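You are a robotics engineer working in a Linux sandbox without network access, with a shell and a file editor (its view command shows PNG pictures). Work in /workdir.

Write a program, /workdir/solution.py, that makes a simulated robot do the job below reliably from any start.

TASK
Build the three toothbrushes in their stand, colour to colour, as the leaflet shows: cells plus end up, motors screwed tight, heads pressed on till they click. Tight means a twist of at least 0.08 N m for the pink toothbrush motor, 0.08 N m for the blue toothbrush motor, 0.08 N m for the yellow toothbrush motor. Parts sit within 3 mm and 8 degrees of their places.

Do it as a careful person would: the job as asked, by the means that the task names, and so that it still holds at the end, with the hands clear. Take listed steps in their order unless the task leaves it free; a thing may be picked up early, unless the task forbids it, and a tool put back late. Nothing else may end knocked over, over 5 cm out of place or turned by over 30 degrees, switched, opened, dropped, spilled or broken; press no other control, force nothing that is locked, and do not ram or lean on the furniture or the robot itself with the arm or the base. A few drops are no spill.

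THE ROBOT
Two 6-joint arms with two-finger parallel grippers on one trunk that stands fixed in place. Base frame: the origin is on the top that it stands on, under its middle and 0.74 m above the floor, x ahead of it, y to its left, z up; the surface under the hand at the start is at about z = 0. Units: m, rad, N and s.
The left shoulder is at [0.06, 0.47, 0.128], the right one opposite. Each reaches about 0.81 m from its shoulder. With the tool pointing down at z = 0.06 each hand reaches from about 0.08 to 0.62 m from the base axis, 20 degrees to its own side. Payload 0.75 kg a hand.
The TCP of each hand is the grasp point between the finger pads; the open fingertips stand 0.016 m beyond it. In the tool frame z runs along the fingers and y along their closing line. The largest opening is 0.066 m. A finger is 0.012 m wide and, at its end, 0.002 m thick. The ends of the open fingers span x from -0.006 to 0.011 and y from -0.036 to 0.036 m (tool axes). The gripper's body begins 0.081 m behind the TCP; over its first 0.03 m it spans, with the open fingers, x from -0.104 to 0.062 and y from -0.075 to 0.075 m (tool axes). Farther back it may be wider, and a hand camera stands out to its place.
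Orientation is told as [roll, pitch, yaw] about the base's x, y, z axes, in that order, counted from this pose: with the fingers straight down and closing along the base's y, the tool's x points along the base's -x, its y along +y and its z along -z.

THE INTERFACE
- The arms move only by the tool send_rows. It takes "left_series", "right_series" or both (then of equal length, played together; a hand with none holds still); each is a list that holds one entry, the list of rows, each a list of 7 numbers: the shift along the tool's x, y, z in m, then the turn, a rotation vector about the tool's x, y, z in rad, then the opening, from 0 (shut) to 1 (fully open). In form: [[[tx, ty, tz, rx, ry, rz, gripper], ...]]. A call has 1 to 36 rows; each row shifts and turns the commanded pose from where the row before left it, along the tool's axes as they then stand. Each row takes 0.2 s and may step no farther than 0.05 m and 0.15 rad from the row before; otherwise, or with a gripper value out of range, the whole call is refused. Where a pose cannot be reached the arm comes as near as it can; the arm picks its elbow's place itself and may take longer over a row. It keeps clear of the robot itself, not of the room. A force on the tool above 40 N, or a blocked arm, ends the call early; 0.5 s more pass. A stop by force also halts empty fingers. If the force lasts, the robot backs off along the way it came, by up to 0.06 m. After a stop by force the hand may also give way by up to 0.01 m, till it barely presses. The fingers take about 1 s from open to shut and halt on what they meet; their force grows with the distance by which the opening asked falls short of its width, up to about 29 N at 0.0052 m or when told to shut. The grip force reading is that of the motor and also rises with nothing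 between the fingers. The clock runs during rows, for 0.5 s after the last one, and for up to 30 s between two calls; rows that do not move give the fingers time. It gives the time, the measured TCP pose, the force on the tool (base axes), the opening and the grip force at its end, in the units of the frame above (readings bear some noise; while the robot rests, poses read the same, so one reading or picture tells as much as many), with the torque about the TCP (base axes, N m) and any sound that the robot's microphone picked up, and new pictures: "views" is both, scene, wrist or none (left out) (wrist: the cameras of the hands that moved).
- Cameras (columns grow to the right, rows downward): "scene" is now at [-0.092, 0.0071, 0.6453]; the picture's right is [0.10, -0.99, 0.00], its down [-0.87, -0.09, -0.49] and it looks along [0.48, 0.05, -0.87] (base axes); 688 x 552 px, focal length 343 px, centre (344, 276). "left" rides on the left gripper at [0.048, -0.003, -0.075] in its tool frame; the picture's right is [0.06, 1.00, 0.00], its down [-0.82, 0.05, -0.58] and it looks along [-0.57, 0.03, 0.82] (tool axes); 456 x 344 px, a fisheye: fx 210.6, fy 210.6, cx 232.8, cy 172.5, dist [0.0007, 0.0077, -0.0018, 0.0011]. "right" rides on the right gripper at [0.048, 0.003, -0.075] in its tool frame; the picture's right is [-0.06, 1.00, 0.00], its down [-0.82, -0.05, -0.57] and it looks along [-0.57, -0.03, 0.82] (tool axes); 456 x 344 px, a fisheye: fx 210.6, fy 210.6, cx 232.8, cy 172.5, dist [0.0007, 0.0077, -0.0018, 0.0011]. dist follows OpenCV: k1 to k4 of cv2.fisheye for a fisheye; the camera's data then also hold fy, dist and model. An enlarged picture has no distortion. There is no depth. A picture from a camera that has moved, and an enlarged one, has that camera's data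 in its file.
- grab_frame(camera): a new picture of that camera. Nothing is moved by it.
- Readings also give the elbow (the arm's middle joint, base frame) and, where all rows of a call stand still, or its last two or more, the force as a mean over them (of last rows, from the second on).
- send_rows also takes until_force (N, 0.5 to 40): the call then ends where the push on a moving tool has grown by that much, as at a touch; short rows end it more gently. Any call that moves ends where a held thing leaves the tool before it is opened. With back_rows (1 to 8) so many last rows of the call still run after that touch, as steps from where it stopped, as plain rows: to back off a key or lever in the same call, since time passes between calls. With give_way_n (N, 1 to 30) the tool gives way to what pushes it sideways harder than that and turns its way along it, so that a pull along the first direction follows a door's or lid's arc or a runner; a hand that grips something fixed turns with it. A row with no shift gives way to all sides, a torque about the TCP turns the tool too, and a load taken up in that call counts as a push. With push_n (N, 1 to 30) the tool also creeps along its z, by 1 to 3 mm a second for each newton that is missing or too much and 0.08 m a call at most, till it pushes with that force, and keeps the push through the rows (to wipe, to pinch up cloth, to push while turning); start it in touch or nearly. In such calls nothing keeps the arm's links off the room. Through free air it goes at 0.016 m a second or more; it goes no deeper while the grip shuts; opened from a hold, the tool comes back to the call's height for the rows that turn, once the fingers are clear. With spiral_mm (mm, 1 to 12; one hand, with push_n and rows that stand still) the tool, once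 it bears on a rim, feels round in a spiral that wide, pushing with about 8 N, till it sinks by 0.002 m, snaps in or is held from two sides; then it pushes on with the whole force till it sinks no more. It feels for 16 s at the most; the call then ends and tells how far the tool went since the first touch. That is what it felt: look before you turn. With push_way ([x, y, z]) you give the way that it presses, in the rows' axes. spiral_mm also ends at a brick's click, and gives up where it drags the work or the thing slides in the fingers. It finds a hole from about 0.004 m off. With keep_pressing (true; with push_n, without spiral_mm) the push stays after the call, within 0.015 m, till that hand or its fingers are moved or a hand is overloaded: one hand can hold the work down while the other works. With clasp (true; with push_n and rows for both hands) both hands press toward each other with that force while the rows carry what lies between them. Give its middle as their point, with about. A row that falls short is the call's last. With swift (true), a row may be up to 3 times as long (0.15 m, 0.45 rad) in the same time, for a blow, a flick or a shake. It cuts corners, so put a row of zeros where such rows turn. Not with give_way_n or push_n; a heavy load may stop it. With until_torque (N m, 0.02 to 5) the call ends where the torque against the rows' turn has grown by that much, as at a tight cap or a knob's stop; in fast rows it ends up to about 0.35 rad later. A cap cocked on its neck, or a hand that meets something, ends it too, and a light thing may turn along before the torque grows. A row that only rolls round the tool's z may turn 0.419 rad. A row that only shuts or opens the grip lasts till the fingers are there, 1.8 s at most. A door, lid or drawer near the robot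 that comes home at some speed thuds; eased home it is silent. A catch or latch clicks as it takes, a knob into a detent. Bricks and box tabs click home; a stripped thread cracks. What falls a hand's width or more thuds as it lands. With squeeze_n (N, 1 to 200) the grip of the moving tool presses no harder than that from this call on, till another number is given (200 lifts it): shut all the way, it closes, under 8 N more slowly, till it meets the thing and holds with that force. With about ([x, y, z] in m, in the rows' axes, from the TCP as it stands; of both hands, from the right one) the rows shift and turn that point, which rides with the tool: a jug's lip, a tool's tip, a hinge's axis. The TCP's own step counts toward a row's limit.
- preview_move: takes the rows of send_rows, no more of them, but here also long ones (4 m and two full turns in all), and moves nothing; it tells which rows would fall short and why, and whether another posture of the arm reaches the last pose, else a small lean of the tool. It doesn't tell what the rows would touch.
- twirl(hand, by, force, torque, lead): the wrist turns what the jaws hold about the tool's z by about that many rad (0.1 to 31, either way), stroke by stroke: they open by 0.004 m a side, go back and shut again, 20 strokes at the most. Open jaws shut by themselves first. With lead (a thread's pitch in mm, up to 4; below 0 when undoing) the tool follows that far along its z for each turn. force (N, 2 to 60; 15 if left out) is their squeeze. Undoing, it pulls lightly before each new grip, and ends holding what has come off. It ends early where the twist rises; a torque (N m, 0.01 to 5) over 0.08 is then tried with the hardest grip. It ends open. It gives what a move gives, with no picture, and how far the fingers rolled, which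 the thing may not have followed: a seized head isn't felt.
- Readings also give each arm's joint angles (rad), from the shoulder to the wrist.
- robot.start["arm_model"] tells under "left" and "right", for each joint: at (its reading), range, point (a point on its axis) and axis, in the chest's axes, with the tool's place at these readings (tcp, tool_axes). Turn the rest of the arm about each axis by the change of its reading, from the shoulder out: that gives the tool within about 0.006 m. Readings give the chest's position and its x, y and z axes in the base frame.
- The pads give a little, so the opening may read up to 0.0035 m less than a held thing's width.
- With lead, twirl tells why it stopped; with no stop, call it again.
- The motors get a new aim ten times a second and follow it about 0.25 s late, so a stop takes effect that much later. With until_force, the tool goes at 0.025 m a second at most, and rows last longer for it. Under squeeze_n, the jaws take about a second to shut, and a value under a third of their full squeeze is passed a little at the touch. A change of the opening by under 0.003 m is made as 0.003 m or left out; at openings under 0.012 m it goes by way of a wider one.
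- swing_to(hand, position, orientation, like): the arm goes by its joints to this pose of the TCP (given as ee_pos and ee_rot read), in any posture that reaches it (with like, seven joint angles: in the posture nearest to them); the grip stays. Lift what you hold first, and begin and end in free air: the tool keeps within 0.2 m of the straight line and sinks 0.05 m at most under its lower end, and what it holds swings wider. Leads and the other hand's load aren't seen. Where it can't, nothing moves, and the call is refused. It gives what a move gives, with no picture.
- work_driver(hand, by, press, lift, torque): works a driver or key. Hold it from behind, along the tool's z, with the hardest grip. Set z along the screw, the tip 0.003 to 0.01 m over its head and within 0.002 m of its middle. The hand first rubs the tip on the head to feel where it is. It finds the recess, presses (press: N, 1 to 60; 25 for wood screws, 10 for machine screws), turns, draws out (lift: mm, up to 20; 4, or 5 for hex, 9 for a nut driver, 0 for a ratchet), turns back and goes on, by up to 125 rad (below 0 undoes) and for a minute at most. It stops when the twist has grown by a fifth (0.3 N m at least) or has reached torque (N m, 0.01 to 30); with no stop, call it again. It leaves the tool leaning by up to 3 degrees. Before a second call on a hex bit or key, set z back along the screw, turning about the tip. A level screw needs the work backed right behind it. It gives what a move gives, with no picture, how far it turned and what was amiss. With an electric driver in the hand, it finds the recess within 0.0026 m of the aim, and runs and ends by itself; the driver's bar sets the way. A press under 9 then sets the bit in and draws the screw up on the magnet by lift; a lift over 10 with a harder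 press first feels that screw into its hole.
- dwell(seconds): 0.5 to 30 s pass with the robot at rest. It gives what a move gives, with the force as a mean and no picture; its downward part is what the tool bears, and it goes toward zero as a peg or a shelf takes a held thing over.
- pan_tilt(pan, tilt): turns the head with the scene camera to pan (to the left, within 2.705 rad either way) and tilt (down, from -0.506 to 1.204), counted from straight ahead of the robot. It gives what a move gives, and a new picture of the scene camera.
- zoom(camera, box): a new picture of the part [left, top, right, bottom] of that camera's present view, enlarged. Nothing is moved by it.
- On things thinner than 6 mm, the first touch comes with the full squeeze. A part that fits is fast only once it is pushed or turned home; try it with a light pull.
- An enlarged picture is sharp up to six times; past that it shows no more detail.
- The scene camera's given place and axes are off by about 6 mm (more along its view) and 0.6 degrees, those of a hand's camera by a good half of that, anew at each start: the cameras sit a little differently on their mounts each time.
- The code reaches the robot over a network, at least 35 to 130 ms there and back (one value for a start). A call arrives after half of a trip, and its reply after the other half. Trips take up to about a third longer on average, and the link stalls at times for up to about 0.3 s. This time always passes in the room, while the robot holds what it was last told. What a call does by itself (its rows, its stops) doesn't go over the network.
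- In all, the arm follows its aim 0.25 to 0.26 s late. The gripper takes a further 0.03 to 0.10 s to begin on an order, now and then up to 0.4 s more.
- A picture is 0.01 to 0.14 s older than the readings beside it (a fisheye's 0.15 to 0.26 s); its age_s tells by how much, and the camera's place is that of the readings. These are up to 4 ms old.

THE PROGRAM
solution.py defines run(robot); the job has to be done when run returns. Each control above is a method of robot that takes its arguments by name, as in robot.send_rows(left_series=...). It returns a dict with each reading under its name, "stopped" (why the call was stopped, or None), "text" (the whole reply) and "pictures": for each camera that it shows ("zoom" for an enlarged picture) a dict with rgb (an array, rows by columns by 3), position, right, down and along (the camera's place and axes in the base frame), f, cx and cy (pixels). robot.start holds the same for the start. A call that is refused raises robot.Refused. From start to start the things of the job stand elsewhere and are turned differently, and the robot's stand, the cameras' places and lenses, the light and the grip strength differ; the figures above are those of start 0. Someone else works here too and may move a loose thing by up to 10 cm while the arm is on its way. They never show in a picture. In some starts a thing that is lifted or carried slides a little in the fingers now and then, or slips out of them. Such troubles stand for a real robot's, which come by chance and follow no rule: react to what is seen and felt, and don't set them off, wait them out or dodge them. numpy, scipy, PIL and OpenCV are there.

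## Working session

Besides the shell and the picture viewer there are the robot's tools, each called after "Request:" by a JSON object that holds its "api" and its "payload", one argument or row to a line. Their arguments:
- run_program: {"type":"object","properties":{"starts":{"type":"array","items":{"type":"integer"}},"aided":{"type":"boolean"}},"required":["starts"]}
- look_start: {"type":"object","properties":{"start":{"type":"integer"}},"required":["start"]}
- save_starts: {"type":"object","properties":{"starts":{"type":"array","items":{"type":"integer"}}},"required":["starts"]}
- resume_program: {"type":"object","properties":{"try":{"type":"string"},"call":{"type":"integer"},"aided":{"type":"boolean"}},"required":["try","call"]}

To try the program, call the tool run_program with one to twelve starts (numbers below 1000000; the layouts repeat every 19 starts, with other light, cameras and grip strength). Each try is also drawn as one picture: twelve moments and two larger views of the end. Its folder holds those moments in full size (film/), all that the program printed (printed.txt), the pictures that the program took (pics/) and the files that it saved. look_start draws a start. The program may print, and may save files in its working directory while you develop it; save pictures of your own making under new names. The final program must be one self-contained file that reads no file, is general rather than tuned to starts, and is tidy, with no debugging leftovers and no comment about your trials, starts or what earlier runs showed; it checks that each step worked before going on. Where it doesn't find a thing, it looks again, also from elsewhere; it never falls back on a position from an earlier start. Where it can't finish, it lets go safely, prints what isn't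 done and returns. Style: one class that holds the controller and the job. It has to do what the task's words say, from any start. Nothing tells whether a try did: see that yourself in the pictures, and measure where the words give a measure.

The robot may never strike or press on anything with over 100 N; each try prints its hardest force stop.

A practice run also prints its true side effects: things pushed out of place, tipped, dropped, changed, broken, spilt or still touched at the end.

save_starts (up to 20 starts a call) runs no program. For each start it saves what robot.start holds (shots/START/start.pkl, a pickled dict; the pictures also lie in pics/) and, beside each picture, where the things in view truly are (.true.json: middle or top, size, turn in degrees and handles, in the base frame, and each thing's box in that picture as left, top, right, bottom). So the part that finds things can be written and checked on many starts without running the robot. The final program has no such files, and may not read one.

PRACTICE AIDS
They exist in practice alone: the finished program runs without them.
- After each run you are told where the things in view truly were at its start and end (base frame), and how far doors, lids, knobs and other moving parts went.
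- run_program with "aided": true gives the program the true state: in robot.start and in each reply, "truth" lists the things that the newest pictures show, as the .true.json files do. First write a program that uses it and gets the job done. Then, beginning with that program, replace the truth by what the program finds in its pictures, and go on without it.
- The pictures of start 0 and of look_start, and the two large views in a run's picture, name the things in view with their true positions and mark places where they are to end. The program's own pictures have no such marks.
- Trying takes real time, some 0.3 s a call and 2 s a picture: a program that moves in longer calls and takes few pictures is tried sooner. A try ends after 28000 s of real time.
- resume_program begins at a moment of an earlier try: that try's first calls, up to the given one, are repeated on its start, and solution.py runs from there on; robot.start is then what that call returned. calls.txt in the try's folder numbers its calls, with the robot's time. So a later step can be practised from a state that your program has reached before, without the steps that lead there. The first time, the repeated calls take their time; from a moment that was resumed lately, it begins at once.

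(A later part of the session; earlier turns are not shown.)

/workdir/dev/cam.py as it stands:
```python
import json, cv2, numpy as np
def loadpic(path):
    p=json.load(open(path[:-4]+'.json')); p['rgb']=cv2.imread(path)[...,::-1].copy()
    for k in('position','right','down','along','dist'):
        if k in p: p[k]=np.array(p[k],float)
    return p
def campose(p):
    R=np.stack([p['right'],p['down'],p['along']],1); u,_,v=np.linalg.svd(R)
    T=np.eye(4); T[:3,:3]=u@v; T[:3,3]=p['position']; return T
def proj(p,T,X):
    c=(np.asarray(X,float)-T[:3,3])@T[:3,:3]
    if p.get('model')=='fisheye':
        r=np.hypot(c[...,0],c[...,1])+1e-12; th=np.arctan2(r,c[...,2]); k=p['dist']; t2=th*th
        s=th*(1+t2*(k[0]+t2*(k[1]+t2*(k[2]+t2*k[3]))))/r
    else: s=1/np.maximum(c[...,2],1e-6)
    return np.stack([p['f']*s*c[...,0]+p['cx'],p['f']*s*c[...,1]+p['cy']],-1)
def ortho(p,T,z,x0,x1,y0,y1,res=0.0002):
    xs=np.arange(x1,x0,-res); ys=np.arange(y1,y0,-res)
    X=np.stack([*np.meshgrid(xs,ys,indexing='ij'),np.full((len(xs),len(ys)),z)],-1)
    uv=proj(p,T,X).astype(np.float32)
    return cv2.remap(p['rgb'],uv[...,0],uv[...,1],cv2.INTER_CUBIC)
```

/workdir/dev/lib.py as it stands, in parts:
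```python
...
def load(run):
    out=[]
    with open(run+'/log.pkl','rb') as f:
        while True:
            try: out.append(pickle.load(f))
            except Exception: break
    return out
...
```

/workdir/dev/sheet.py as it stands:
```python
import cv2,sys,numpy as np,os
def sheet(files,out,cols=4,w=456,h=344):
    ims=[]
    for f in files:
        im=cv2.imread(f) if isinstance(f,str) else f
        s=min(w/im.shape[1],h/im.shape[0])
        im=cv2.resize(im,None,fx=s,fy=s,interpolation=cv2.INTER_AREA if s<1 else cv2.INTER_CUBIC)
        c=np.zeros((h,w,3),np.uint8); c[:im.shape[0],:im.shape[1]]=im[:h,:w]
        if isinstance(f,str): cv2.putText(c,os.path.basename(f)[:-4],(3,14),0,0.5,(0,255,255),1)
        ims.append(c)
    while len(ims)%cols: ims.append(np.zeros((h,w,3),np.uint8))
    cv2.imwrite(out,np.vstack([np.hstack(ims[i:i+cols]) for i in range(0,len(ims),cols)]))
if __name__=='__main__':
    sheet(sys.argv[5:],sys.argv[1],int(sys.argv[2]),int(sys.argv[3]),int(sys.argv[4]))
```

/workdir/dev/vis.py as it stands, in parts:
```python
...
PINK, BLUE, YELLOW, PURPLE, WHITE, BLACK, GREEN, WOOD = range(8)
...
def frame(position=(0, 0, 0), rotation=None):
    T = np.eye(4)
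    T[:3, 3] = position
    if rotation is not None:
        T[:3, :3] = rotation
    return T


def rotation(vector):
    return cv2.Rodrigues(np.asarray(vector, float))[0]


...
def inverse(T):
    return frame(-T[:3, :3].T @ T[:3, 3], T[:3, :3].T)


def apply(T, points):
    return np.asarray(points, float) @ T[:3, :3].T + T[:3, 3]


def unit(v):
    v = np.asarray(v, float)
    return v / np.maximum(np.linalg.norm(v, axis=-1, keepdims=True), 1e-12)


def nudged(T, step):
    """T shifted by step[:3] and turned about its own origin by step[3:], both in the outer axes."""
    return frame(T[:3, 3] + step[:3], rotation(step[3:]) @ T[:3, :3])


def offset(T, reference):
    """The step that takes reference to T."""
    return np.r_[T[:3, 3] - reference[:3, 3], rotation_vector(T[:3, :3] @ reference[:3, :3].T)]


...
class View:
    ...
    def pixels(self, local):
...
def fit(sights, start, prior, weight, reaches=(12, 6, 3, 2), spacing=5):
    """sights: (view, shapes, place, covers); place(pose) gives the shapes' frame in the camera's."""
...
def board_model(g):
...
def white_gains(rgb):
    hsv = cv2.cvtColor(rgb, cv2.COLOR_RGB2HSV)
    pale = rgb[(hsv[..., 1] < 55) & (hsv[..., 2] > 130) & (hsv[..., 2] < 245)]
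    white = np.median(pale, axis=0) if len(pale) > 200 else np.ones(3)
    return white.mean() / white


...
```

Request:
{"api": "run_program", "payload": {
  "starts": [0,1,7,12,15],
  "aided": true
}}

```text
start 0: the program ran to its end; ended at 149 s after 85 calls; force stops 0; side effects: none; picture: runs/007_start0/film.png
truly, at the start (base frame, m): pink toothbrush handle middle [0.291, 0.211, 0.049], turned -90.0 degrees; toothbrush dry cell middle [0.203, 0.179, 0.039], turned 28.0 degrees; pink name ring middle [0.189, -0.146, 0.018], turned -47.0 degrees; blue toothbrush handle middle [0.348, 0.401, 0.012], turned -138.0 degrees; toothbrush dry cell middle [0.201, 0.211, 0.039], turned -90.0 degrees; blue name ring middle [0.227, 0.139, 0.018], turned 57.0 degrees; yellow toothbrush handle middle [0.25, 0.182, 0.049], turned -102.0 degrees; toothbrush dry cell middle [0.254, 0.255, 0.039], turned 134.0 degrees; yellow name ring middle [0.171, -0.227, 0.018], turned -90.0 degrees; pink toothbrush motor middle [0.351, -0.24, 0.012], turned 32.0 degrees; pink bristled brush head middle [0.229, -0.171, 0.052], turned -90.0 degrees; blue toothbrush motor middle [0.285, 0.088, 0.026], turned 148.0 degrees; blue bristled brush head middle [0.229, -0.227, 0.052], turned -90.0 degrees; yellow toothbrush motor middle [0.267, -0.18, 0.026], turned -168.0 degrees; yellow bristled brush head middle [0.229, -0.115, 0.052], turned -90.0 degrees; toothbrush leaflet middle [0.448, 0.025, 0.133], turned -90.0 degrees
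truly, at the end (base frame, m): pink toothbrush handle middle [0.291, 0.211, 0.049], turned -90.0 degrees; toothbrush dry cell middle [0.203, 0.179, 0.039], turned 28.0 degrees; pink name ring middle [0.189, -0.146, 0.018], turned -47.0 degrees; blue toothbrush handle middle [0.348, 0.401, 0.012], turned -138.0 degrees; toothbrush dry cell middle [0.201, 0.211, 0.039], turned -90.0 degrees; blue name ring middle [0.227, 0.139, 0.018], turned 57.0 degrees; yellow toothbrush handle middle [0.25, 0.182, 0.049], turned -102.0 degrees; toothbrush dry cell middle [0.254, 0.255, 0.039], turned 134.0 degrees; yellow name ring middle [0.171, -0.227, 0.018], turned -90.0 degrees; pink toothbrush motor middle [0.351, -0.24, 0.012], turned 32.0 degrees; pink bristled brush head middle [0.229, -0.171, 0.052], turned -90.0 degrees; blue toothbrush motor middle [0.285, 0.088, 0.026], turned 148.0 degrees; blue bristled brush head middle [0.229, -0.227, 0.052], turned -90.0 degrees; yellow toothbrush motor middle [0.267, -0.18, 0.026], turned -168.0 degrees; yellow bristled brush head middle [0.229, -0.115, 0.052], turned -90.0 degrees; small yellow t-shirt middle [0.349, -0.401, 0.032], its own corners (two of the hem, then the upper outer ends) [[0.27, -0.405, 0.001], [0.342, -0.397, 0.001], [0.398, -0.499, 0.001], [0.294, -0.324, 0.001]], the middle of its top edge [0.433, -0.423, 0.005], 20% lying open
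T1 337.00309443473816 149.0

start 1: the program ran to its end; ended at 137 s after 85 calls; force stops 0; side effects: none; picture: runs/007_start1/film.png
truly, at the start (base frame, m): pink toothbrush handle middle [0.241, 0.261, 0.049], turned -90.0 degrees; toothbrush dry cell middle [0.056, 0.106, 0.007], turned -89.0 degrees; pink name ring middle [0.092, -0.008, 0.018], turned 31.0 degrees; blue toothbrush handle middle [0.327, 0.315, 0.035], turned 68.0 degrees; toothbrush dry cell middle [0.173, 0.268, 0.039], turned 22.0 degrees; blue name ring middle [0.133, -0.154, 0.018], turned -77.0 degrees; yellow toothbrush handle middle [0.24, 0.148, 0.049], turned 15.0 degrees; toothbrush dry cell middle [0.163, 0.38, 0.007], turned 1.0 degrees; yellow name ring middle [0.286, -0.168, 0.004], turned -109.0 degrees; pink toothbrush motor middle [0.261, -0.222, 0.021], turned -137.0 degrees; pink bristled brush head middle [0.179, -0.121, 0.052], turned -90.0 degrees; blue toothbrush motor middle [0.251, -0.023, 0.027], turned -151.0 degrees; blue bristled brush head middle [0.179, -0.177, 0.052], turned -90.0 degrees; yellow toothbrush motor middle [0.265, 0.028, 0.027], turned -144.0 degrees; yellow bristled brush head middle [0.179, -0.065, 0.052], turned -90.0 degrees; toothbrush leaflet middle [0.391, 0.07, 0.133], turned -90.0 degrees
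truly, at the end (base frame, m): pink toothbrush handle middle [0.241, 0.261, 0.049], turned -90.0 degrees; toothbrush dry cell middle [0.056, 0.106, 0.007], turned -89.0 degrees; pink name ring middle [0.092, -0.008, 0.018], turned 31.0 degrees; blue toothbrush handle middle [0.327, 0.315, 0.035], turned 68.0 degrees; toothbrush dry cell middle [0.173, 0.268, 0.039], turned 22.0 degrees; blue name ring middle [0.133, -0.154, 0.018], turned -77.0 degrees; yellow toothbrush handle middle [0.24, 0.148, 0.049], turned 15.0 degrees; toothbrush dry cell middle [0.163, 0.38, 0.007], turned 1.0 degrees; yellow name ring middle [0.286, -0.168, 0.004], turned -109.0 degrees; pink toothbrush motor middle [0.261, -0.222, 0.021], turned -137.0 degrees; pink bristled brush head middle [0.179, -0.121, 0.052], turned -90.0 degrees; blue toothbrush motor middle [0.251, -0.023, 0.027], turned -151.0 degrees; blue bristled brush head middle [0.179, -0.177, 0.052], turned -90.0 degrees; yellow toothbrush motor middle [0.265, 0.028, 0.027], turned -144.0 degrees; yellow bristled brush head middle [0.179, -0.065, 0.052], turned -90.0 degrees; small yellow t-shirt middle [0.299, -0.351, 0.032], its own corners (two of the hem, then the upper outer ends) [[0.22, -0.355, 0.001], [0.292, -0.347, 0.001], [0.348, -0.449, 0.001], [0.244, -0.275, 0.001]], the middle of its top edge [0.383, -0.373, 0.005], 20% lying open
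T1 335.5050973892212 136.9

start 7: the program ran to its end; ended at 139 s after 85 calls; force stops 0; side effects: none; picture: runs/007_start7/film.png
truly, at the start (base frame, m): pink toothbrush handle middle [0.241, 0.211, 0.049], turned -90.0 degrees; toothbrush dry cell middle [0.089, 0.138, 0.039], turned 124.0 degrees; pink name ring middle [0.099, -0.137, 0.018], turned -179.0 degrees; blue toothbrush handle middle [0.298, 0.344, 0.035], turned -50.0 degrees; toothbrush dry cell middle [0.174, 0.24, 0.039], turned 149.0 degrees; blue name ring middle [0.125, -0.24, 0.018], turned -166.0 degrees; yellow toothbrush handle middle [0.241, 0.155, 0.049], turned -90.0 degrees; toothbrush dry cell middle [0.073, 0.262, 0.025], turned 108.0 degrees; yellow name ring middle [0.293, -0.238, 0.004], turned -25.0 degrees; pink toothbrush motor middle [0.229, -0.253, 0.026], turned 165.0 degrees; pink bristled brush head middle [0.179, -0.171, 0.052], turned -90.0 degrees; blue toothbrush motor middle [0.254, -0.055, 0.027], turned 145.0 degrees; blue bristled brush head middle [0.179, -0.227, 0.052], turned -90.0 degrees; yellow toothbrush motor middle [0.239, -0.144, 0.027], turned -111.0 degrees; yellow bristled brush head middle [0.179, -0.115, 0.052], turned -90.0 degrees; toothbrush leaflet middle [0.395, 0.037, 0.133], turned -91.0 degrees
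truly, at the end (base frame, m): pink toothbrush handle middle [0.241, 0.211, 0.049], turned -90.0 degrees; toothbrush dry cell middle [0.089, 0.138, 0.039], turned 124.0 degrees; pink name ring middle [0.099, -0.137, 0.018], turned -179.0 degrees; blue toothbrush handle middle [0.298, 0.344, 0.035], turned -50.0 degrees; toothbrush dry cell middle [0.174, 0.24, 0.039], turned 149.0 degrees; blue name ring middle [0.125, -0.24, 0.018], turned -166.0 degrees; yellow toothbrush handle middle [0.241, 0.155, 0.049], turned -90.0 degrees; toothbrush dry cell middle [0.073, 0.262, 0.025], turned 108.0 degrees; yellow name ring middle [0.293, -0.238, 0.004], turned -25.0 degrees; pink toothbrush motor middle [0.229, -0.253, 0.026], turned 165.0 degrees; pink bristled brush head middle [0.179, -0.171, 0.052], turned -90.0 degrees; blue toothbrush motor middle [0.254, -0.055, 0.027], turned 145.0 degrees; blue bristled brush head middle [0.179, -0.227, 0.052], turned -90.0 degrees; yellow toothbrush motor middle [0.239, -0.144, 0.027], turned -111.0 degrees; yellow bristled brush head middle [0.179, -0.115, 0.052], turned -90.0 degrees; small yellow t-shirt middle [0.299, -0.401, 0.032], its own corners (two of the hem, then the upper outer ends) [[0.22, -0.405, 0.001], [0.292, -0.397, 0.001], [0.348, -0.499, 0.001], [0.244, -0.324, 0.001]], the middle of its top edge [0.383, -0.423, 0.005], 20% lying open
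T1 318.4807481765747 139.0

start 12: the program ran to its end; ended at 139 s after 85 calls; force stops 0; side effects: none; picture: runs/007_start12/film.png
truly, at the start (base frame, m): pink toothbrush handle middle [0.2, 0.171, 0.049], turned 158.0 degrees; toothbrush dry cell middle [0.106, -0.184, 0.039], turned -76.0 degrees; pink name ring middle [0.072, -0.14, 0.004], turned 15.0 degrees; blue toothbrush handle middle [0.301, 0.214, 0.035], turned 168.0 degrees; toothbrush dry cell middle [0.112, 0.167, 0.039], turned -26.0 degrees; blue name ring middle [0.121, -0.221, 0.018], turned -90.0 degrees; yellow toothbrush handle middle [0.262, -0.121, 0.049], turned 100.0 degrees; toothbrush dry cell middle [0.144, 0.279, 0.007], turned 0.0 degrees; yellow name ring middle [0.064, -0.267, 0.004], turned -151.0 degrees; pink toothbrush motor middle [0.248, -0.327, 0.02], turned -115.0 degrees; pink bristled brush head middle [0.179, -0.221, 0.052], turned -90.0 degrees; blue toothbrush motor middle [0.254, -0.04, 0.026], turned 171.0 degrees; blue bristled brush head middle [0.179, -0.277, 0.052], turned -90.0 degrees; yellow toothbrush motor middle [0.254, -0.205, 0.026], turned -127.0 degrees; yellow bristled brush head middle [0.179, -0.165, 0.052], turned -90.0 degrees; toothbrush leaflet middle [0.397, -0.027, 0.133], turned -90.0 degrees
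truly, at the end (base frame, m): pink toothbrush handle middle [0.2, 0.171, 0.049], turned 158.0 degrees; toothbrush dry cell middle [0.106, -0.184, 0.039], turned -76.0 degrees; pink name ring middle [0.072, -0.14, 0.004], turned 15.0 degrees; blue toothbrush handle middle [0.301, 0.214, 0.035], turned 168.0 degrees; toothbrush dry cell middle [0.112, 0.167, 0.039], turned -26.0 degrees; blue name ring middle [0.121, -0.221, 0.018], turned -90.0 degrees; yellow toothbrush handle middle [0.262, -0.121, 0.049], turned 100.0 degrees; toothbrush dry cell middle [0.144, 0.279, 0.007], turned 0.0 degrees; yellow name ring middle [0.064, -0.267, 0.004], turned -151.0 degrees; pink toothbrush motor middle [0.248, -0.327, 0.02], turned -115.0 degrees; pink bristled brush head middle [0.179, -0.221, 0.052], turned -90.0 degrees; blue toothbrush motor middle [0.254, -0.04, 0.026], turned 171.0 degrees; blue bristled brush head middle [0.179, -0.277, 0.052], turned -90.0 degrees; yellow toothbrush motor middle [0.254, -0.205, 0.026], turned -127.0 degrees; yellow bristled brush head middle [0.179, -0.165, 0.052], turned -90.0 degrees; small yellow t-shirt middle [0.299, -0.451, 0.032], its own corners (two of the hem, then the upper outer ends) [[0.22, -0.455, 0.001], [0.292, -0.447, 0.001], [0.348, -0.549, 0.001], [0.244, -0.374, 0.001]], the middle of its top edge [0.383, -0.473, 0.005], 20% lying open
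left stopped in row 7 (left hand): the arm was blocked (upper arm on something outside); the commanded pose is now the measured one
T1 339.9295356273651 138.6

start 15: the program ran to its end; ended at 152 s after 85 calls; force stops 0; side effects: none; picture: runs/007_start15/film.png
truly, at the start (base frame, m): pink toothbrush handle middle [0.341, 0.261, 0.049], turned -90.0 degrees; toothbrush dry cell middle [0.221, 0.082, 0.039], turned -96.0 degrees; pink name ring middle [0.226, 0.209, 0.018], turned 130.0 degrees; blue toothbrush handle middle [0.439, 0.364, 0.012], turned 87.0 degrees; toothbrush dry cell middle [0.187, 0.276, 0.039], turned 170.0 degrees; blue name ring middle [0.245, -0.126, 0.018], turned -168.0 degrees; yellow toothbrush handle middle [0.356, 0.04, 0.049], turned -79.0 degrees; toothbrush dry cell middle [0.172, 0.327, 0.025], turned -62.0 degrees; yellow name ring middle [0.187, -0.203, 0.018], turned 148.0 degrees; pink toothbrush motor middle [0.355, -0.192, 0.026], turned 157.0 degrees; pink bristled brush head middle [0.279, -0.121, 0.052], turned -90.0 degrees; blue toothbrush motor middle [0.341, -0.065, 0.055], turned -90.0 degrees; blue bristled brush head middle [0.279, -0.177, 0.052], turned -90.0 degrees; yellow toothbrush motor middle [0.341, -0.121, 0.055], turned -90.0 degrees; yellow bristled brush head middle [0.279, -0.065, 0.052], turned -90.0 degrees; stone toothbrush stand middle [0.281, 0.07, 0.032], turned -90.0 degrees
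truly, at the end (base frame, m): pink toothbrush handle middle [0.341, 0.261, 0.049], turned -90.0 degrees; toothbrush dry cell middle [0.221, 0.082, 0.039], turned -96.0 degrees; pink name ring middle [0.226, 0.209, 0.018], turned 130.0 degrees; blue toothbrush handle middle [0.439, 0.364, 0.012], turned 87.0 degrees; toothbrush dry cell middle [0.187, 0.276, 0.039], turned 170.0 degrees; blue name ring middle [0.245, -0.126, 0.018], turned -168.0 degrees; yellow toothbrush handle middle [0.356, 0.04, 0.049], turned -79.0 degrees; toothbrush dry cell middle [0.172, 0.327, 0.025], turned -62.0 degrees; yellow name ring middle [0.187, -0.203, 0.018], turned 148.0 degrees; pink toothbrush motor middle [0.355, -0.192, 0.026], turned 157.0 degrees; pink bristled brush head middle [0.279, -0.121, 0.052], turned -90.0 degrees; blue toothbrush motor middle [0.341, -0.065, 0.055], turned -90.0 degrees; blue bristled brush head middle [0.279, -0.177, 0.052], turned -90.0 degrees; yellow toothbrush motor middle [0.341, -0.121, 0.055], turned -90.0 degrees; yellow bristled brush head middle [0.279, -0.065, 0.052], turned -90.0 degrees; small yellow t-shirt middle [0.399, -0.351, 0.032], its own corners (two of the hem, then the upper outer ends) [[0.32, -0.355, 0.001], [0.392, -0.347, 0.001], [0.448, -0.449, 0.001], [0.344, -0.274, 0.001]], the middle of its top edge [0.483, -0.373, 0.005], 20% lying open
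T1 342.9929668903351 151.9
```

```bash
cd /workdir; cat > dev/t2.py <<'E'
import sys; sys.path.insert(0,'/workdir/dev')
from vis import *
from cam import loadpic
from lib import load,pose
import glob,time,pickle,json
np.set_printoptions(precision=2,suppress=True,linewidth=200)
def pics(run):
    """log entries paired with their picture files"""
    L=load(run); fs=sorted(glob.glob(run+'/pics/*.png')); nums=sorted({f.split('/')[-1][:3] for f in fs if '_' in f})
    E=[e for e in L if e[3]['pictures']]
    assert len(E)==len(nums),(len(E),len(nums))
    return L,[(e,{c:f'{run}/pics/{n}_{c}.png' for c in e[3]['pictures']}) for e,n in zip(E,nums)]
if __name__=='__main__':
  sol,marks=board_model(G)
  out={}
  for run in sorted(glob.glob('runs/007_*')):
    L,P=pics(run)
    hd=[t for t in L[0][3]['truth'] if 'pink bristled' in t['name']][0]['centre']
    B=frame((hd[0]+0.002,hd[1]+0.191,0))
    for h in ('left','right'):
        gains=white_gains(loadpic(P[0][1][h])['rgb']); rec=[]
        for e,f in P[1:]:
            if h not in f: continue
            v=View(loadpic(f[h]),gains)
            place=lambda T:inverse(T)@B
            T,info=fit([(v,sol+marks,place,lambda T:[(sol[:1],place(T))])],v.told,v.told,np.diag([1/0.02**2]*3+[1/0.1**2]*3),(24,16,10,6,3,2,2))
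            rd=[x for x in L[:e[0]+1] if 'left_ee_pos' in x[3]][-1]
            rec.append(dict(n=e[0],f=f[h],T=T,told=v.told,H=info['H'],hits=info['hits'],r=rd[3],name=e[1],B=B,gains=gains))
            if e[3].get('stopped'): print(run,e[3]['stopped'],e[3][h+'_joint angles'],e[3][h+'_elbow'],e[3][h+'_ee_pos'])
        out[run,h]=(L[0][3]['arm_model'][h],rec)
        if run.endswith('t0'):
            for r in rec[:9]:
                d=offset(r['T'],r['told']); print(h,r['name'],d[:3]*1000,np.degrees(d[3:]),r['hits'],r['told'][:3,3]*1000)
  pickle.dump(out,open('v/poses.pkl','wb'))
E
python3 dev/t2.py
```

```text
left send_rows [2.71 0.24 5.87] [-1.61  1.96 -0.68] 155 [174.2 143.7 225.7]
left grab_frame [ 2.77 -0.02  5.86] [-1.66  1.91 -0.7 ] 156 [174.2 143.7 225.7]
left grab_frame [ 2.86 -0.06  5.77] [-1.7   1.9  -0.74] 167 [174.3 143.4 225.9]
left send_rows [ 2.4  -0.21  6.38] [-1.66  1.88 -0.71] 161 [176.3 139.3 221.1]
left send_rows [ 2.49 -0.56  6.03] [-1.57  1.78 -0.7 ] 158 [173.6 143.1 224.9]
left send_rows [ 2.69 -0.3   6.12] [-1.63  1.88 -0.69] 152 [174.6 141.1 229.4]
left send_rows [ 2.24 -0.36  5.89] [-1.66  1.85 -0.67] 152 [174.5 142.2 219. ]
left send_rows [ 2.39 -0.33  6.35] [-1.58  1.86 -0.7 ] 157 [174.8 142.  219.7]
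left send_rows [ 2.65 -0.3   6.33] [-1.63  1.89 -0.67] 158 [174.7 142.3 220.4]
right send_rows [10.45 -4.59  5.1 ] [0.3  3.22 0.78] 139 [ 174.9 -103.4  225.7]
right grab_frame [10.32 -4.5   5.06] [0.29 3.18 0.78] 141 [ 174.9 -103.4  225.7]
right grab_frame [10.42 -4.35  5.09] [0.29 3.19 0.81] 144 [ 174.9 -103.2  225.8]
right send_rows [10.37 -4.47  4.95] [0.32 3.17 0.77] 135 [176.4 -99.6 219.6]
right send_rows [10.3  -4.5   5.04] [0.29 3.14 0.8 ] 142 [ 174.2 -103.7  224.5]
right send_rows [10.6  -3.92  5.23] [0.23 3.15 0.78] 137 [ 174.6 -102.3  228.7]
right send_rows [10.22 -4.28  4.94] [0.29 3.13 0.76] 143 [ 174.8 -102.2  220.3]
right send_rows [10.1  -4.55  5.21] [0.35 3.16 0.79] 142 [ 175.2 -102.3  221.1]
right send_rows [10.36 -4.72  5.32] [0.31 3.16 0.8 ] 137 [ 174.8 -101.6  221.6]
runs/007_start12 stopped in row 7 (left hand): the arm was blocked (upper arm on something outside); the commanded pose is now the measured one [1.353, -0.464, 0.0, 2.258, -0.065, 1.047, 0.192] [0.0421, 0.549, 0.4231] [0.1293, 0.2081, 0.1661]
```

```bash
cd /workdir; cat > dev/t3.py <<'E'
import sys; sys.path.insert(0,'/workdir/dev')
from vis import *
import pickle
np.set_printoptions(precision=2,suppress=True,linewidth=220)
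D=pickle.load(open('v/poses.pkl','rb'))
J6=[0,1,3,4,5,6]
def chain(m,q):
    T=np.eye(4); ax=[];pt=[]
    for j in J6:
        a=unit(m['axis'][j]); p=np.array(m['point'][j])+[0,0,0.128]
        ax.append(T[:3,:3]@a); pt.append(apply(T,p))
        R=rotation(a*(q[j]-m['at'][j])); T=T@frame(p-R@p,R)
    u,_,v=np.linalg.svd(np.array(m['tool_axes']).T)
    return np.array(ax),np.array(pt),T@frame(np.array(m['tcp'])+[0,0,0.128],u@v)
def feats(m,r,h,fam):
    q=r['r'][h+'_joint angles']; ax,pt,E=chain(m,q); c=r['told'][:3,3]
    Jc=np.hstack([np.cross(ax,c-pt),ax]).T
    com=[(pt[1]+pt[2])/2,(pt[2]+pt[4])/2,pt[4]+0.1*E[:3,2]]; ms=[0.8,0.75,0.9]; own=[1,3,4]
    tau=np.array([sum(ax[j]@np.cross(cc-pt[j],[0,0,-9.8*mm]) for cc,mm,o in zip(com,ms,own) if o>=j or (j==3 and o>=3)) for j in range(6)])
    R=r['told'][:3,:3]; Z=np.zeros((3,3))
    cols=[Jc,np.vstack([R,Z]),np.vstack([Z,R])]; sd=[0.05]*6+[0.004]*3+[0.005]*3
    if 'sag' in fam: cols.append((Jc*tau)[:,1:5]); sd+=[0.02]*4
    if 'gain' in fam: cols.append(Jc*(np.array(q)[J6]-[1,0,1.5,0,1.5,0.5])); sd+=[0.02]*6
    if 'sign' in fam: cols.append((Jc*np.tanh(tau/0.05))[:,3:5]); sd+=[0.02]*2
    if 'base' in fam: cols.append(np.vstack([np.eye(3),Z])); sd+=[0.004]*3; cols.append(np.hstack([np.cross(np.eye(3),c-pt[0]),np.eye(3)]).T[:,:2]); sd+=[0.01]*2
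    if 'sin' in fam:
        qq=np.array(q)[J6]; cols+= [Jc*np.sin(qq),Jc*np.cos(qq)]; sd+=[0.02]*12
    return np.hstack(cols),np.array(sd),tau
if __name__=='__main__':
  W=np.array([1/0.0004]*3+[1/0.002]*3)
  for fam in (['off'],['sag'],['sag','gain'],['sag','sign'],['sag','base'],['sag','sin'],['sag','gain','sign','base','sin']):
    res=[];X=[]
    for (run,h),(m,rec) in D.items():
        rec=[r for r in rec[8:-7] if r['hits']>90]
        F=[feats(m,r,h,fam) for r in rec]; y=np.array([offset(r['T'],r['told']) for r in rec]); A=np.array([f[0] for f in F]); sd=F[0][1]
        def sol(idx):
            a=(A[idx]*W[:,None]).reshape(-1,len(sd)); b=(y[idx]*W).ravel()
            return np.linalg.solve(a.T@a+np.diag(1/sd**2),a.T@b)
        for i in range(len(rec)): res.append(y[i]-A[i]@sol(np.arange(len(rec))!=i))
        X.append(sol(np.arange(len(rec))))
    res=np.array(res); print(fam,'LOO rms mm',np.sqrt((res[:,:3]**2).mean(0))*1000,'deg',np.degrees(np.sqrt((res[:,3:]**2).mean(0))),'med',np.median(abs(res),0)*1480)
    if fam in(['sag'],['sag','sign']): print((np.array(X)*1000).round(0))
E
python3 dev/t3.py
```

```text
['off'] LOO rms mm [1.57 1.39 1.21] deg [0.22 0.34 0.15] med [1.54 1.09 1.2  3.9  5.73 2.29]
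['sag'] LOO rms mm [1.56 1.32 1.02] deg [0.27 0.31 0.14] med [1.53 1.   0.81 3.92 5.35 2.09]
[[-14.   2.  24.  35. -10. -36.  -0.   6.  -5.  -7.  -9.  -7.  -1.  -5. -13.   3.]
 [-34.  11.  30.  50.  25. -57.  -2.   3.  -0.  -4.   4.   2.  -1. -10. -31.  25.]
 [-30.  31.  34.  24.  36. -10.   7.   1.  -8.  -2. -10.  -8.  -5. -13. -70.  15.]
 [ -2.  17.  31.   9.  -4. -28.  -0.   2.  -2.  -5.   1.   1.  -0. -12. -15.   5.]
 [ -6.  27.  31.  -3.  19.   1.   3.   3.  -6.   0.  -4.  -3.  -3. -12. -23.   8.]
 [-14.  12.  33.  11.  10.  28.  -0.  -0.   0.  -3.  -2.  -1.  -1. -10. -17.   8.]
 [-11. -15.  63.  58. -24. -11.   2.   1.  -4.  -4.  -7.  -5.   1. -14.   0.  11.]
 [ 15.  45. -21. -77.  24. -55.   2.  -0.  -5.  -4.   2.   0.  -2.  -1. -14.  -4.]
 [-11.   8.  40.  39. -11. -17.  -1.   1. -17.  -7.  -5.  -4.  -1. -11.  -1.   6.]
 [ -7.  -3.  23.  31. -18. -53.  -5.   3.  -5.  -7.   9.   6.  -0.  -5.   2.  -7.]]
['sag', 'gain'] LOO rms mm [1.58 1.37 1.05] deg [0.28 0.33 0.17] med [1.37 0.97 0.87 4.04 5.36 2.25]
['sag', 'sign'] LOO rms mm [1.57 1.33 1.01] deg [0.27 0.32 0.13] med [1.62 0.99 0.81 4.03 4.97 2.18]
[[-15.   2.  23.  36.  -9. -38.  -0.   6.  -5.  -7.  -8.  -6.  -1.  -5.  23.   1. -11.   1.]
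 [-34.  11.  32.  51.  25. -57.  -2.   3.  -0.  -5.   4.   2.  -1. -11.  -8.  35.  -5.  -3.]
 [-30.  31.  34.  25.  36. -10.   7.   1.  -8.  -1. -10.  -7.  -5. -13. -14.   2.  -9.   4.]
 [ -2.  17.  30.   9.  -4. -28.  -0.   2.  -2.  -5.   1.   0.  -0. -12. -12.   2.  -1.   1.]
 [ -6.  27.  31.  -2.  19.   1.   3.   3.  -6.  -0.  -4.  -3.  -3. -12.   2.  20.  -4.  -5.]
 [-14.  12.  34.  11.  10.  28.  -0.  -0.   0.  -4.  -2.  -1.  -1. -10.  -7.   2.  -2.   2.]
 [-11. -15.  63.  57. -24. -10.   2.   1.  -4.  -4.  -6.  -5.   1. -14. -11.   9.   3.   1.]
 [ 15.  45. -22. -77.  24. -55.   2.  -0.  -5.  -4.   2.   0.  -2.  -1.  -9. -10.  -2.   2.]
 [-12.   8.  40.  39. -12. -19.  -1.   1. -17.  -5.  -4.  -3.  -1. -11. -20. -33.   5.  12.]
 [ -7.  -2.  28.  32. -18. -53.  -5.   3.  -5.  -6.   9.   6.  -0.  -7.   3. -19.  -0.   5.]]
['sag', 'base'] LOO rms mm [1.15 1.29 0.82] deg [0.16 0.27 0.12] med [1.18 0.87 0.71 2.37 4.47 1.61]
['sag', 'sin'] LOO rms mm [1.59 1.39 1.08] deg [0.27 0.35 0.19] med [1.44 0.95 0.95 4.11 5.15 2.74]
['sag', 'gain', 'sign', 'base', 'sin'] LOO rms mm [1.19 1.28 0.87] deg [0.19 0.31 0.13] med [1.19 0.8  0.68 2.73 4.3  1.94]
```

```bash
cd /workdir; cat > dev/t4.py <<'E'
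import sys; sys.path.insert(0,'/workdir/dev')
from vis import *
from cam import loadpic
import pickle
np.set_printoptions(precision=2,suppress=True,linewidth=220)
D=pickle.load(open('v/poses.pkl','rb'))
G=dict(G); keys=[k for k in G if k!='bevel']
def boxes(g):
    s,m=board_model(g); return np.array([[e.ends.reshape(-1,3).min(0),e.ends.reshape(-1,3).max(0)] for e in s+m])
views=[]
for (run,h),(m,rec) in D.items():
    for r in rec[8:-7:1]:
        if r['hits']>90: views.append((r,(run,h)))
views=views[::1]
for it in range(3):
    sol,marks=board_model(G); b0=boxes(G); db=np.array([(boxes({**G,k:G[k]+1e-4})-b0)/1e-4 for k in keys])
    ex=['bias_mat','bias_stand','bias_black','bias_pink','bias_blue','bias_yel','f','cx','cy','k']
    n=len(keys)+len(ex); N=np.zeros((n,n)); g=np.zeros(n); E=[]; per={}
    for r,key in views:
        v=View(loadpic(r['f']),r['gains']); B=r['B']; place=lambda T:inverse(T)@B
        T,info=fit([(v,sol+marks,place,lambda T:[(sol[:1],place(T))])],r['T'],r['told'],np.diag([1/0.02**2]*3+[1/0.1**2]*3),(3,2),3)
        r['T']=T; r['H']=info['H']
        _,_,rows,x,nn,q=info['found'][0]; e=info['e']; X=rows[:,:3]; k=rows[:,8].astype(int)
        err=lambda T,X:np.sum((v.pixels(apply(place(T),X))-x)*nn,1)
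        Jp=np.column_stack([(err(nudged(T,1e-5*d),X)-e)/1e-5 for d in np.eye(6)])
        u=(X-b0[k,0])/np.maximum(b0[k,1]-b0[k,0],1e-6)
        Jg=[(err(T,X+1e-5*(d[k,0]*(1-u)+d[k,1]*u))-e)/1e-5 for d in db]
        c=rows[:,6]; rel=x-v.centre
        Jg+=[(c==cc)*1.0 for cc in (GREEN,WHITE,BLACK,PINK,BLUE,YELLOW)]+[np.sum(rel*nn,1),nn[:,0],nn[:,1],np.sum(rel*nn,1)*np.sum(rel**2,1)/v.f**2]
        Jg=np.column_stack(Jg); w=q/(1+(e/0.7)**2)**2
        A=Jp.T@(Jp*w[:,None]); C=Jp.T@(Jg*w[:,None]); S=Jg.T@(Jg*w[:,None])-C.T@np.linalg.solve(A,C); s=Jg.T@(w*e)-C.T@np.linalg.solve(A,Jp.T@(w*e))
        N+=S; g+=s; E.append(e); per.setdefault(key,[0,0]); per[key][0]+=S; per[key][1]+=s
    pri=np.diag([1/0.01**2]*len(keys)+[1]*6+[1/0.05**2,0.1,0.1,1/0.05**2])
    x=-np.linalg.solve(N+pri,g); print('rms',1.48*np.median(abs(np.concatenate(E))))
    for k,d in zip(keys,x): G[k]+=d
print({k:round(float(v),5) for k,v in G.items()}); print(dict(zip(ex,x[len(keys):].round(4).tolist())))
for key,(S,s) in per.items():
    i=len(keys); y=-np.linalg.solve(S[i:,i:]+pri[i:,i:],s[i:]+S[i:,:i]@x[:i]); print(key,y[:6],y[6:]*[100,1,1,100])
pickle.dump(D,open('v/poses.pkl','wb'))
E
python3 dev/t4.py; python3 dev/t3.py | grep LOO
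```

```text
rms 0.27785233554133576
rms 0.24988337780378153
rms 0.23556544127465256
{'bevel': 0.0006, 'nx': 0.01545, 'ny': 0.01721, 'nz': 0.0217, 'cr': 0.01154, 'cz': 0.02952, 'pr': 0.00955, 'pz': 0.02323, 'mx': 0.09225, 'my': 0.27712, 'mz': 0.01496, 'l0': -0.0263, 'l1': -0.01535, 'lw': 0.01294, 'fw': 0.01727, 'f0': 0.02326, 'f1': 0.04673}
{'bias_mat': -0.0548, 'bias_stand': -0.0137, 'bias_black': -0.2206, 'bias_pink': 0.0337, 'bias_blue': -0.1164, 'bias_yel': -0.1733, 'f': -0.0015, 'cx': 0.249, 'cy': -0.1098, 'k': -0.0003}
('runs/007_start0', 'left') [-0.05  0.04 -0.23  0.07 -0.07 -0.09] [-0.21  0.43  0.3   0.04]
('runs/007_start0', 'right') [ 0.01  0.09 -0.2  -0.01 -0.15 -0.2 ] [-0.43  0.08  0.47 -0.01]
('runs/007_start1', 'left') [-0.08 -0.06 -0.21  0.03 -0.11 -0.09] [-0.24  0.14 -0.01  0.12]
('runs/007_start1', 'right') [-0.03  0.02 -0.26 -0.02 -0.28 -0.38] [ 0.2   0.06 -0.54 -0.23]
('runs/007_start12', 'left') [-0.11 -0.04 -0.22  0.03 -0.13 -0.1 ] [-0.28  0.41 -0.29  0.09]
('runs/007_start12', 'right') [-0.08 -0.08 -0.21 -0.02 -0.11 -0.16] [-0.15  0.12 -0.35 -0.03]
('runs/007_start15', 'left') [-0.08 -0.12 -0.21  0.08 -0.02 -0.03] [-0.03  0.57  0.03 -0.01]
('runs/007_start15', 'right') [-0.09 -0.01 -0.24 -0.04 -0.17 -0.25] [-0.07  0.23 -0.43 -0.07]
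('runs/007_start7', 'left') [-0.09 -0.02 -0.22  0.04 -0.09 -0.1 ] [-0.18  0.42 -0.17 -0.04]
('runs/007_start7', 'right') [ 0.02  0.01 -0.22 -0.01 -0.13 -0.18] [ 0.02 -0.33 -0.56 -0.21]
['off'] LOO rms mm [1.53 1.11 1.06] deg [0.21 0.34 0.15] med [1.41 0.94 0.92 3.65 5.38 2.31]
['sag'] LOO rms mm [1.52 1.1  0.86] deg [0.27 0.3  0.14] med [1.37 0.82 0.75 4.19 4.95 2.1 ]
['sag', 'gain'] LOO rms mm [1.5  1.13 0.87] deg [0.28 0.31 0.18] med [1.28 0.83 0.67 4.28 5.23 2.21]
['sag', 'sign'] LOO rms mm [1.54 1.1  0.86] deg [0.27 0.31 0.13] med [1.43 0.83 0.75 3.64 5.19 2.03]
['sag', 'base'] LOO rms mm [0.99 0.97 0.69] deg [0.13 0.24 0.09] med [0.98 0.63 0.57 1.82 3.99 1.22]
['sag', 'sin'] LOO rms mm [1.51 1.16 0.89] deg [0.27 0.32 0.2 ] med [1.34 0.82 0.77 3.87 4.91 2.91]
['sag', 'gain', 'sign', 'base', 'sin'] LOO rms mm [1.03 0.99 0.73] deg [0.15 0.26 0.12] med [0.87 0.67 0.61 1.97 4.24 1.65]
```

```bash
cd /workdir; cat > dev/t5.py <<'E'
import sys; sys.path.insert(0,'/workdir/dev')
from t3 import *
fam=sys.argv[1].split(',')
for (run,h),(m,rec) in list(D.items())[:10]:
    rec=[r for r in rec[8:-7] if r['hits']>90]
    F=[feats(m,r,h,fam) for r in rec]; y=np.array([offset(r['T'],r['told']) for r in rec]); A=np.array([f[0] for f in F]); sd=F[0][1]
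    W=[np.linalg.inv(np.linalg.inv(r['H'])*1.0+np.diag([0.0002**2]*3+[0.0007**2]*3)) for r in rec]
    N=sum(a.T@w@a for a,w in zip(A,W))+np.diag(1/sd**2); x=np.linalg.solve(N,sum(a.T@w@b for a,w,b in zip(A,W,y)))
    print(run[5:],h,(x*1000).round(0))
    if run.endswith(sys.argv[2]) and h=='left':
      for r,a,b,f in zip(rec,A,y,F):
        e=b-a@x; s=np.sqrt(np.diag(np.linalg.inv(r['H']))); q=np.array(r['r'][h+'_joint angles'])[J6]
        print('   ',e[:3]*1000,np.degrees(e[3:]),'sd',s[:3]*1000,np.degrees(s[3:]),q,f[2][1:5])
E
python3 dev/t5.py sag,base t7
```

```text
007_start0 left [ -8. -19.  12.  26.  -8. -27.  -1.   5.  -4.  -4.  -3.  -2.   1.  -2.  -5.  -3.  -0.  -1.  -2.  -0.  16.]
007_start0 right [-11.  -3.  14.  32.  21. -31.  -2.   3.   1.  -5.   2.   1.   0.  -4.   1.  -2.   4.  -1.   1.   6.  21.]
007_start1 left [  0. -10.  23.   9.  38.  22.   5.   2.  -7.   1.  -5.  -5.   0.  -5.  -7.   2.   7.  -2.  -1.  -3.  19.]
007_start1 right [ -1.  19.   8.  -3.  -9. -26.  -1.   3.   1.  -2.   1.   1.  -0.  -4.  -3.  -1.  -3.   1.   1.  11.  10.]
007_start12 left [ 10.   5.   5. -23.  12.  21.   2.   1.  -4.   3.  -1.  -0.   0.  -2.   3.  -2.   3.  -2.   1. -12.  16.]
007_start12 right [-2.  5.  3.  5. 13. 41. -0. -0.  1. -3. -5. -3. -1. -3. -5. -5.  2. -1. -2.  1. 11.]
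007_start15 left [-17.  -2.  14.  50. -25. -15.   1.   0.  -3.  -5.  -5.  -3.   0.  -4.  -5.   3.  -6.   2.   2.   0.  11.]
007_start15 right [ 23.  11.  10. -82.  17. -46.   1.  -2.  -3.  -5.  -0.  -1.  -0.  -2.   1.  -5.   4.   5.   1.   4.   5.]
007_start7 left [ -8.   5.   5.  27. -12. -11.  -1.   1. -15.  -0.  -3.  -2.   0.  -2.  -1.   1.  -2.   1.  -2.  -9.  10.]
    [0.32 0.48 0.19] [-0.09  0.09 -0.05] sd [0.75 0.61 0.4 ] [0.12 0.21 0.09] [ 1.3   0.09  1.74 -0.01  1.33  0.52] [ 5.33  3.61  0.01 -0.01]
    [-0.5   0.39  0.03] [-0.02 -0.13  0.01] sd [0.61 0.7  0.88] [0.19 0.21 0.13] [ 1.44 -0.01  1.85 -0.2   0.91  0.44] [5.07 3.95 0.13 0.32]
    [ 0.8  -1.22  1.65] [0.36 0.25 0.02] sd [1.7  1.12 0.98] [0.27 0.4  0.09] [ 1.34 -0.18  2.08 -0.11  1.57 -0.28] [ 3.35  3.26  0.09 -0.29]
    [ 0.14 -0.33  0.79] [0.18 0.09 0.07] sd [1.25 0.75 0.57] [0.16 0.3  0.09] [ 1.16 -0.18  2.02 -0.01  1.32  0.14] [ 3.7   3.59  0.01 -0.02]
    [-0.61 -1.1   0.61] [ 0.2  -0.15  0.11] sd [1.45 0.97 0.97] [0.23 0.36 0.15] [ 1.23 -0.53  2.33 -0.1   0.91  0.2 ] [2.02 4.   0.07 0.36]
    [ 0.99  0.42 -0.2 ] [-0.16  0.27 -0.02] sd [1.44 0.95 0.87] [0.22 0.34 0.08] [ 1.16 -0.21  2.   -0.01  1.35  0.25] [3.56 3.66 0.01 0.  ]
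    [-0.3  -0.05 -0.31] [-0.02  0.    0.08] sd [0.71 0.85 0.81] [0.16 0.23 0.13] [ 1.02 -0.41  2.47  0.89  0.6  -1.33] [ 2.5   3.79 -0.34  0.16]
    [1.16 0.16 0.33] [0.05 0.31 0.03] sd [0.89 0.66 0.47] [0.13 0.22 0.08] [ 1.28  0.08  1.67 -0.01  1.39  0.37] [ 5.37  3.69  0.01 -0.  ]
    [ 0.3   0.54 -0.04] [-0.05  0.1  -0.05] sd [0.74 0.56 0.53] [0.13 0.2  0.08] [ 1.42  0.21  1.56 -0.01  1.39 -0.05] [ 6.07  3.67  0.01 -0.01]
    [-0.81 -0.14  0.05] [ 0.06 -0.19  0.08] sd [0.49 0.52 0.63] [0.17 0.17 0.13] [ 1.38 -0.04  2.   -0.19  0.77  0.41] [4.8  3.82 0.11 0.34]
    [ 2.39 -0.13 -0.83] [-0.06  0.59 -0.  ] sd [1.17 0.78 0.51] [0.17 0.3  0.08] [ 1.29 -0.01  1.91 -0.2   1.52 -0.57] [ 4.44  3.32  0.17 -0.24]
    [-0.31  0.38 -1.47] [-0.2  -0.31 -0.17] sd [0.91 0.75 0.62] [0.15 0.25 0.1 ] [ 1.35 -0.13  1.99 -0.01  1.3   0.5 ] [ 3.97  3.59  0.01 -0.01]
    [-0.05 -0.08  0.3 ] [ 0.05 -0.03 -0.11] sd [0.63 0.46 0.39] [0.11 0.19 0.08] [ 1.36  0.2   1.61 -0.01  1.33  0.69] [ 6.    3.64  0.01 -0.  ]
    [-1.34 -0.62 -0.14] [ 0.12 -0.28  0.1 ] sd [1.51 0.78 1.25] [0.2  0.37 0.13] [ 1.28 -0.66  2.38 -0.07  1.    0.13] [1.32 4.08 0.05 0.37]
007_start7 right [ -7.   1.  -2.  18. -18. -52.  -5.   2.  -4.  -5.   4.   3.  -0.  -0.  -0.  -4.  -4.  -0.  -0.   7.  16.]
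```

```bash
cd /workdir
ls runs/007_start0/pics/*zoom.png; python3 - <<'E'
import sys,glob; sys.path.insert(0,'dev')
from sheet import *
z=sorted(glob.glob('runs/007_start0/pics/*zoom.png')); l=sorted(glob.glob('runs/007_start0/pics/*left.png'))[-4:]
g=lambda f:(255*(cv2.imread(f)/255)**0.55).astype(np.uint8)
sheet([g(l[0]),g(l[3]),g(z[0]),g(z[3])],'v/a.png',2,912,688)
E
```

```text
runs/007_start0/pics/046_zoom.png
runs/007_start0/pics/049_zoom.png
runs/007_start0/pics/051_zoom.png
runs/007_start0/pics/053_zoom.png
runs/007_start0/pics/100_zoom.png
runs/007_start0/pics/102_zoom.png
runs/007_start0/pics/104_zoom.png
runs/007_start0/pics/107_zoom.png
```

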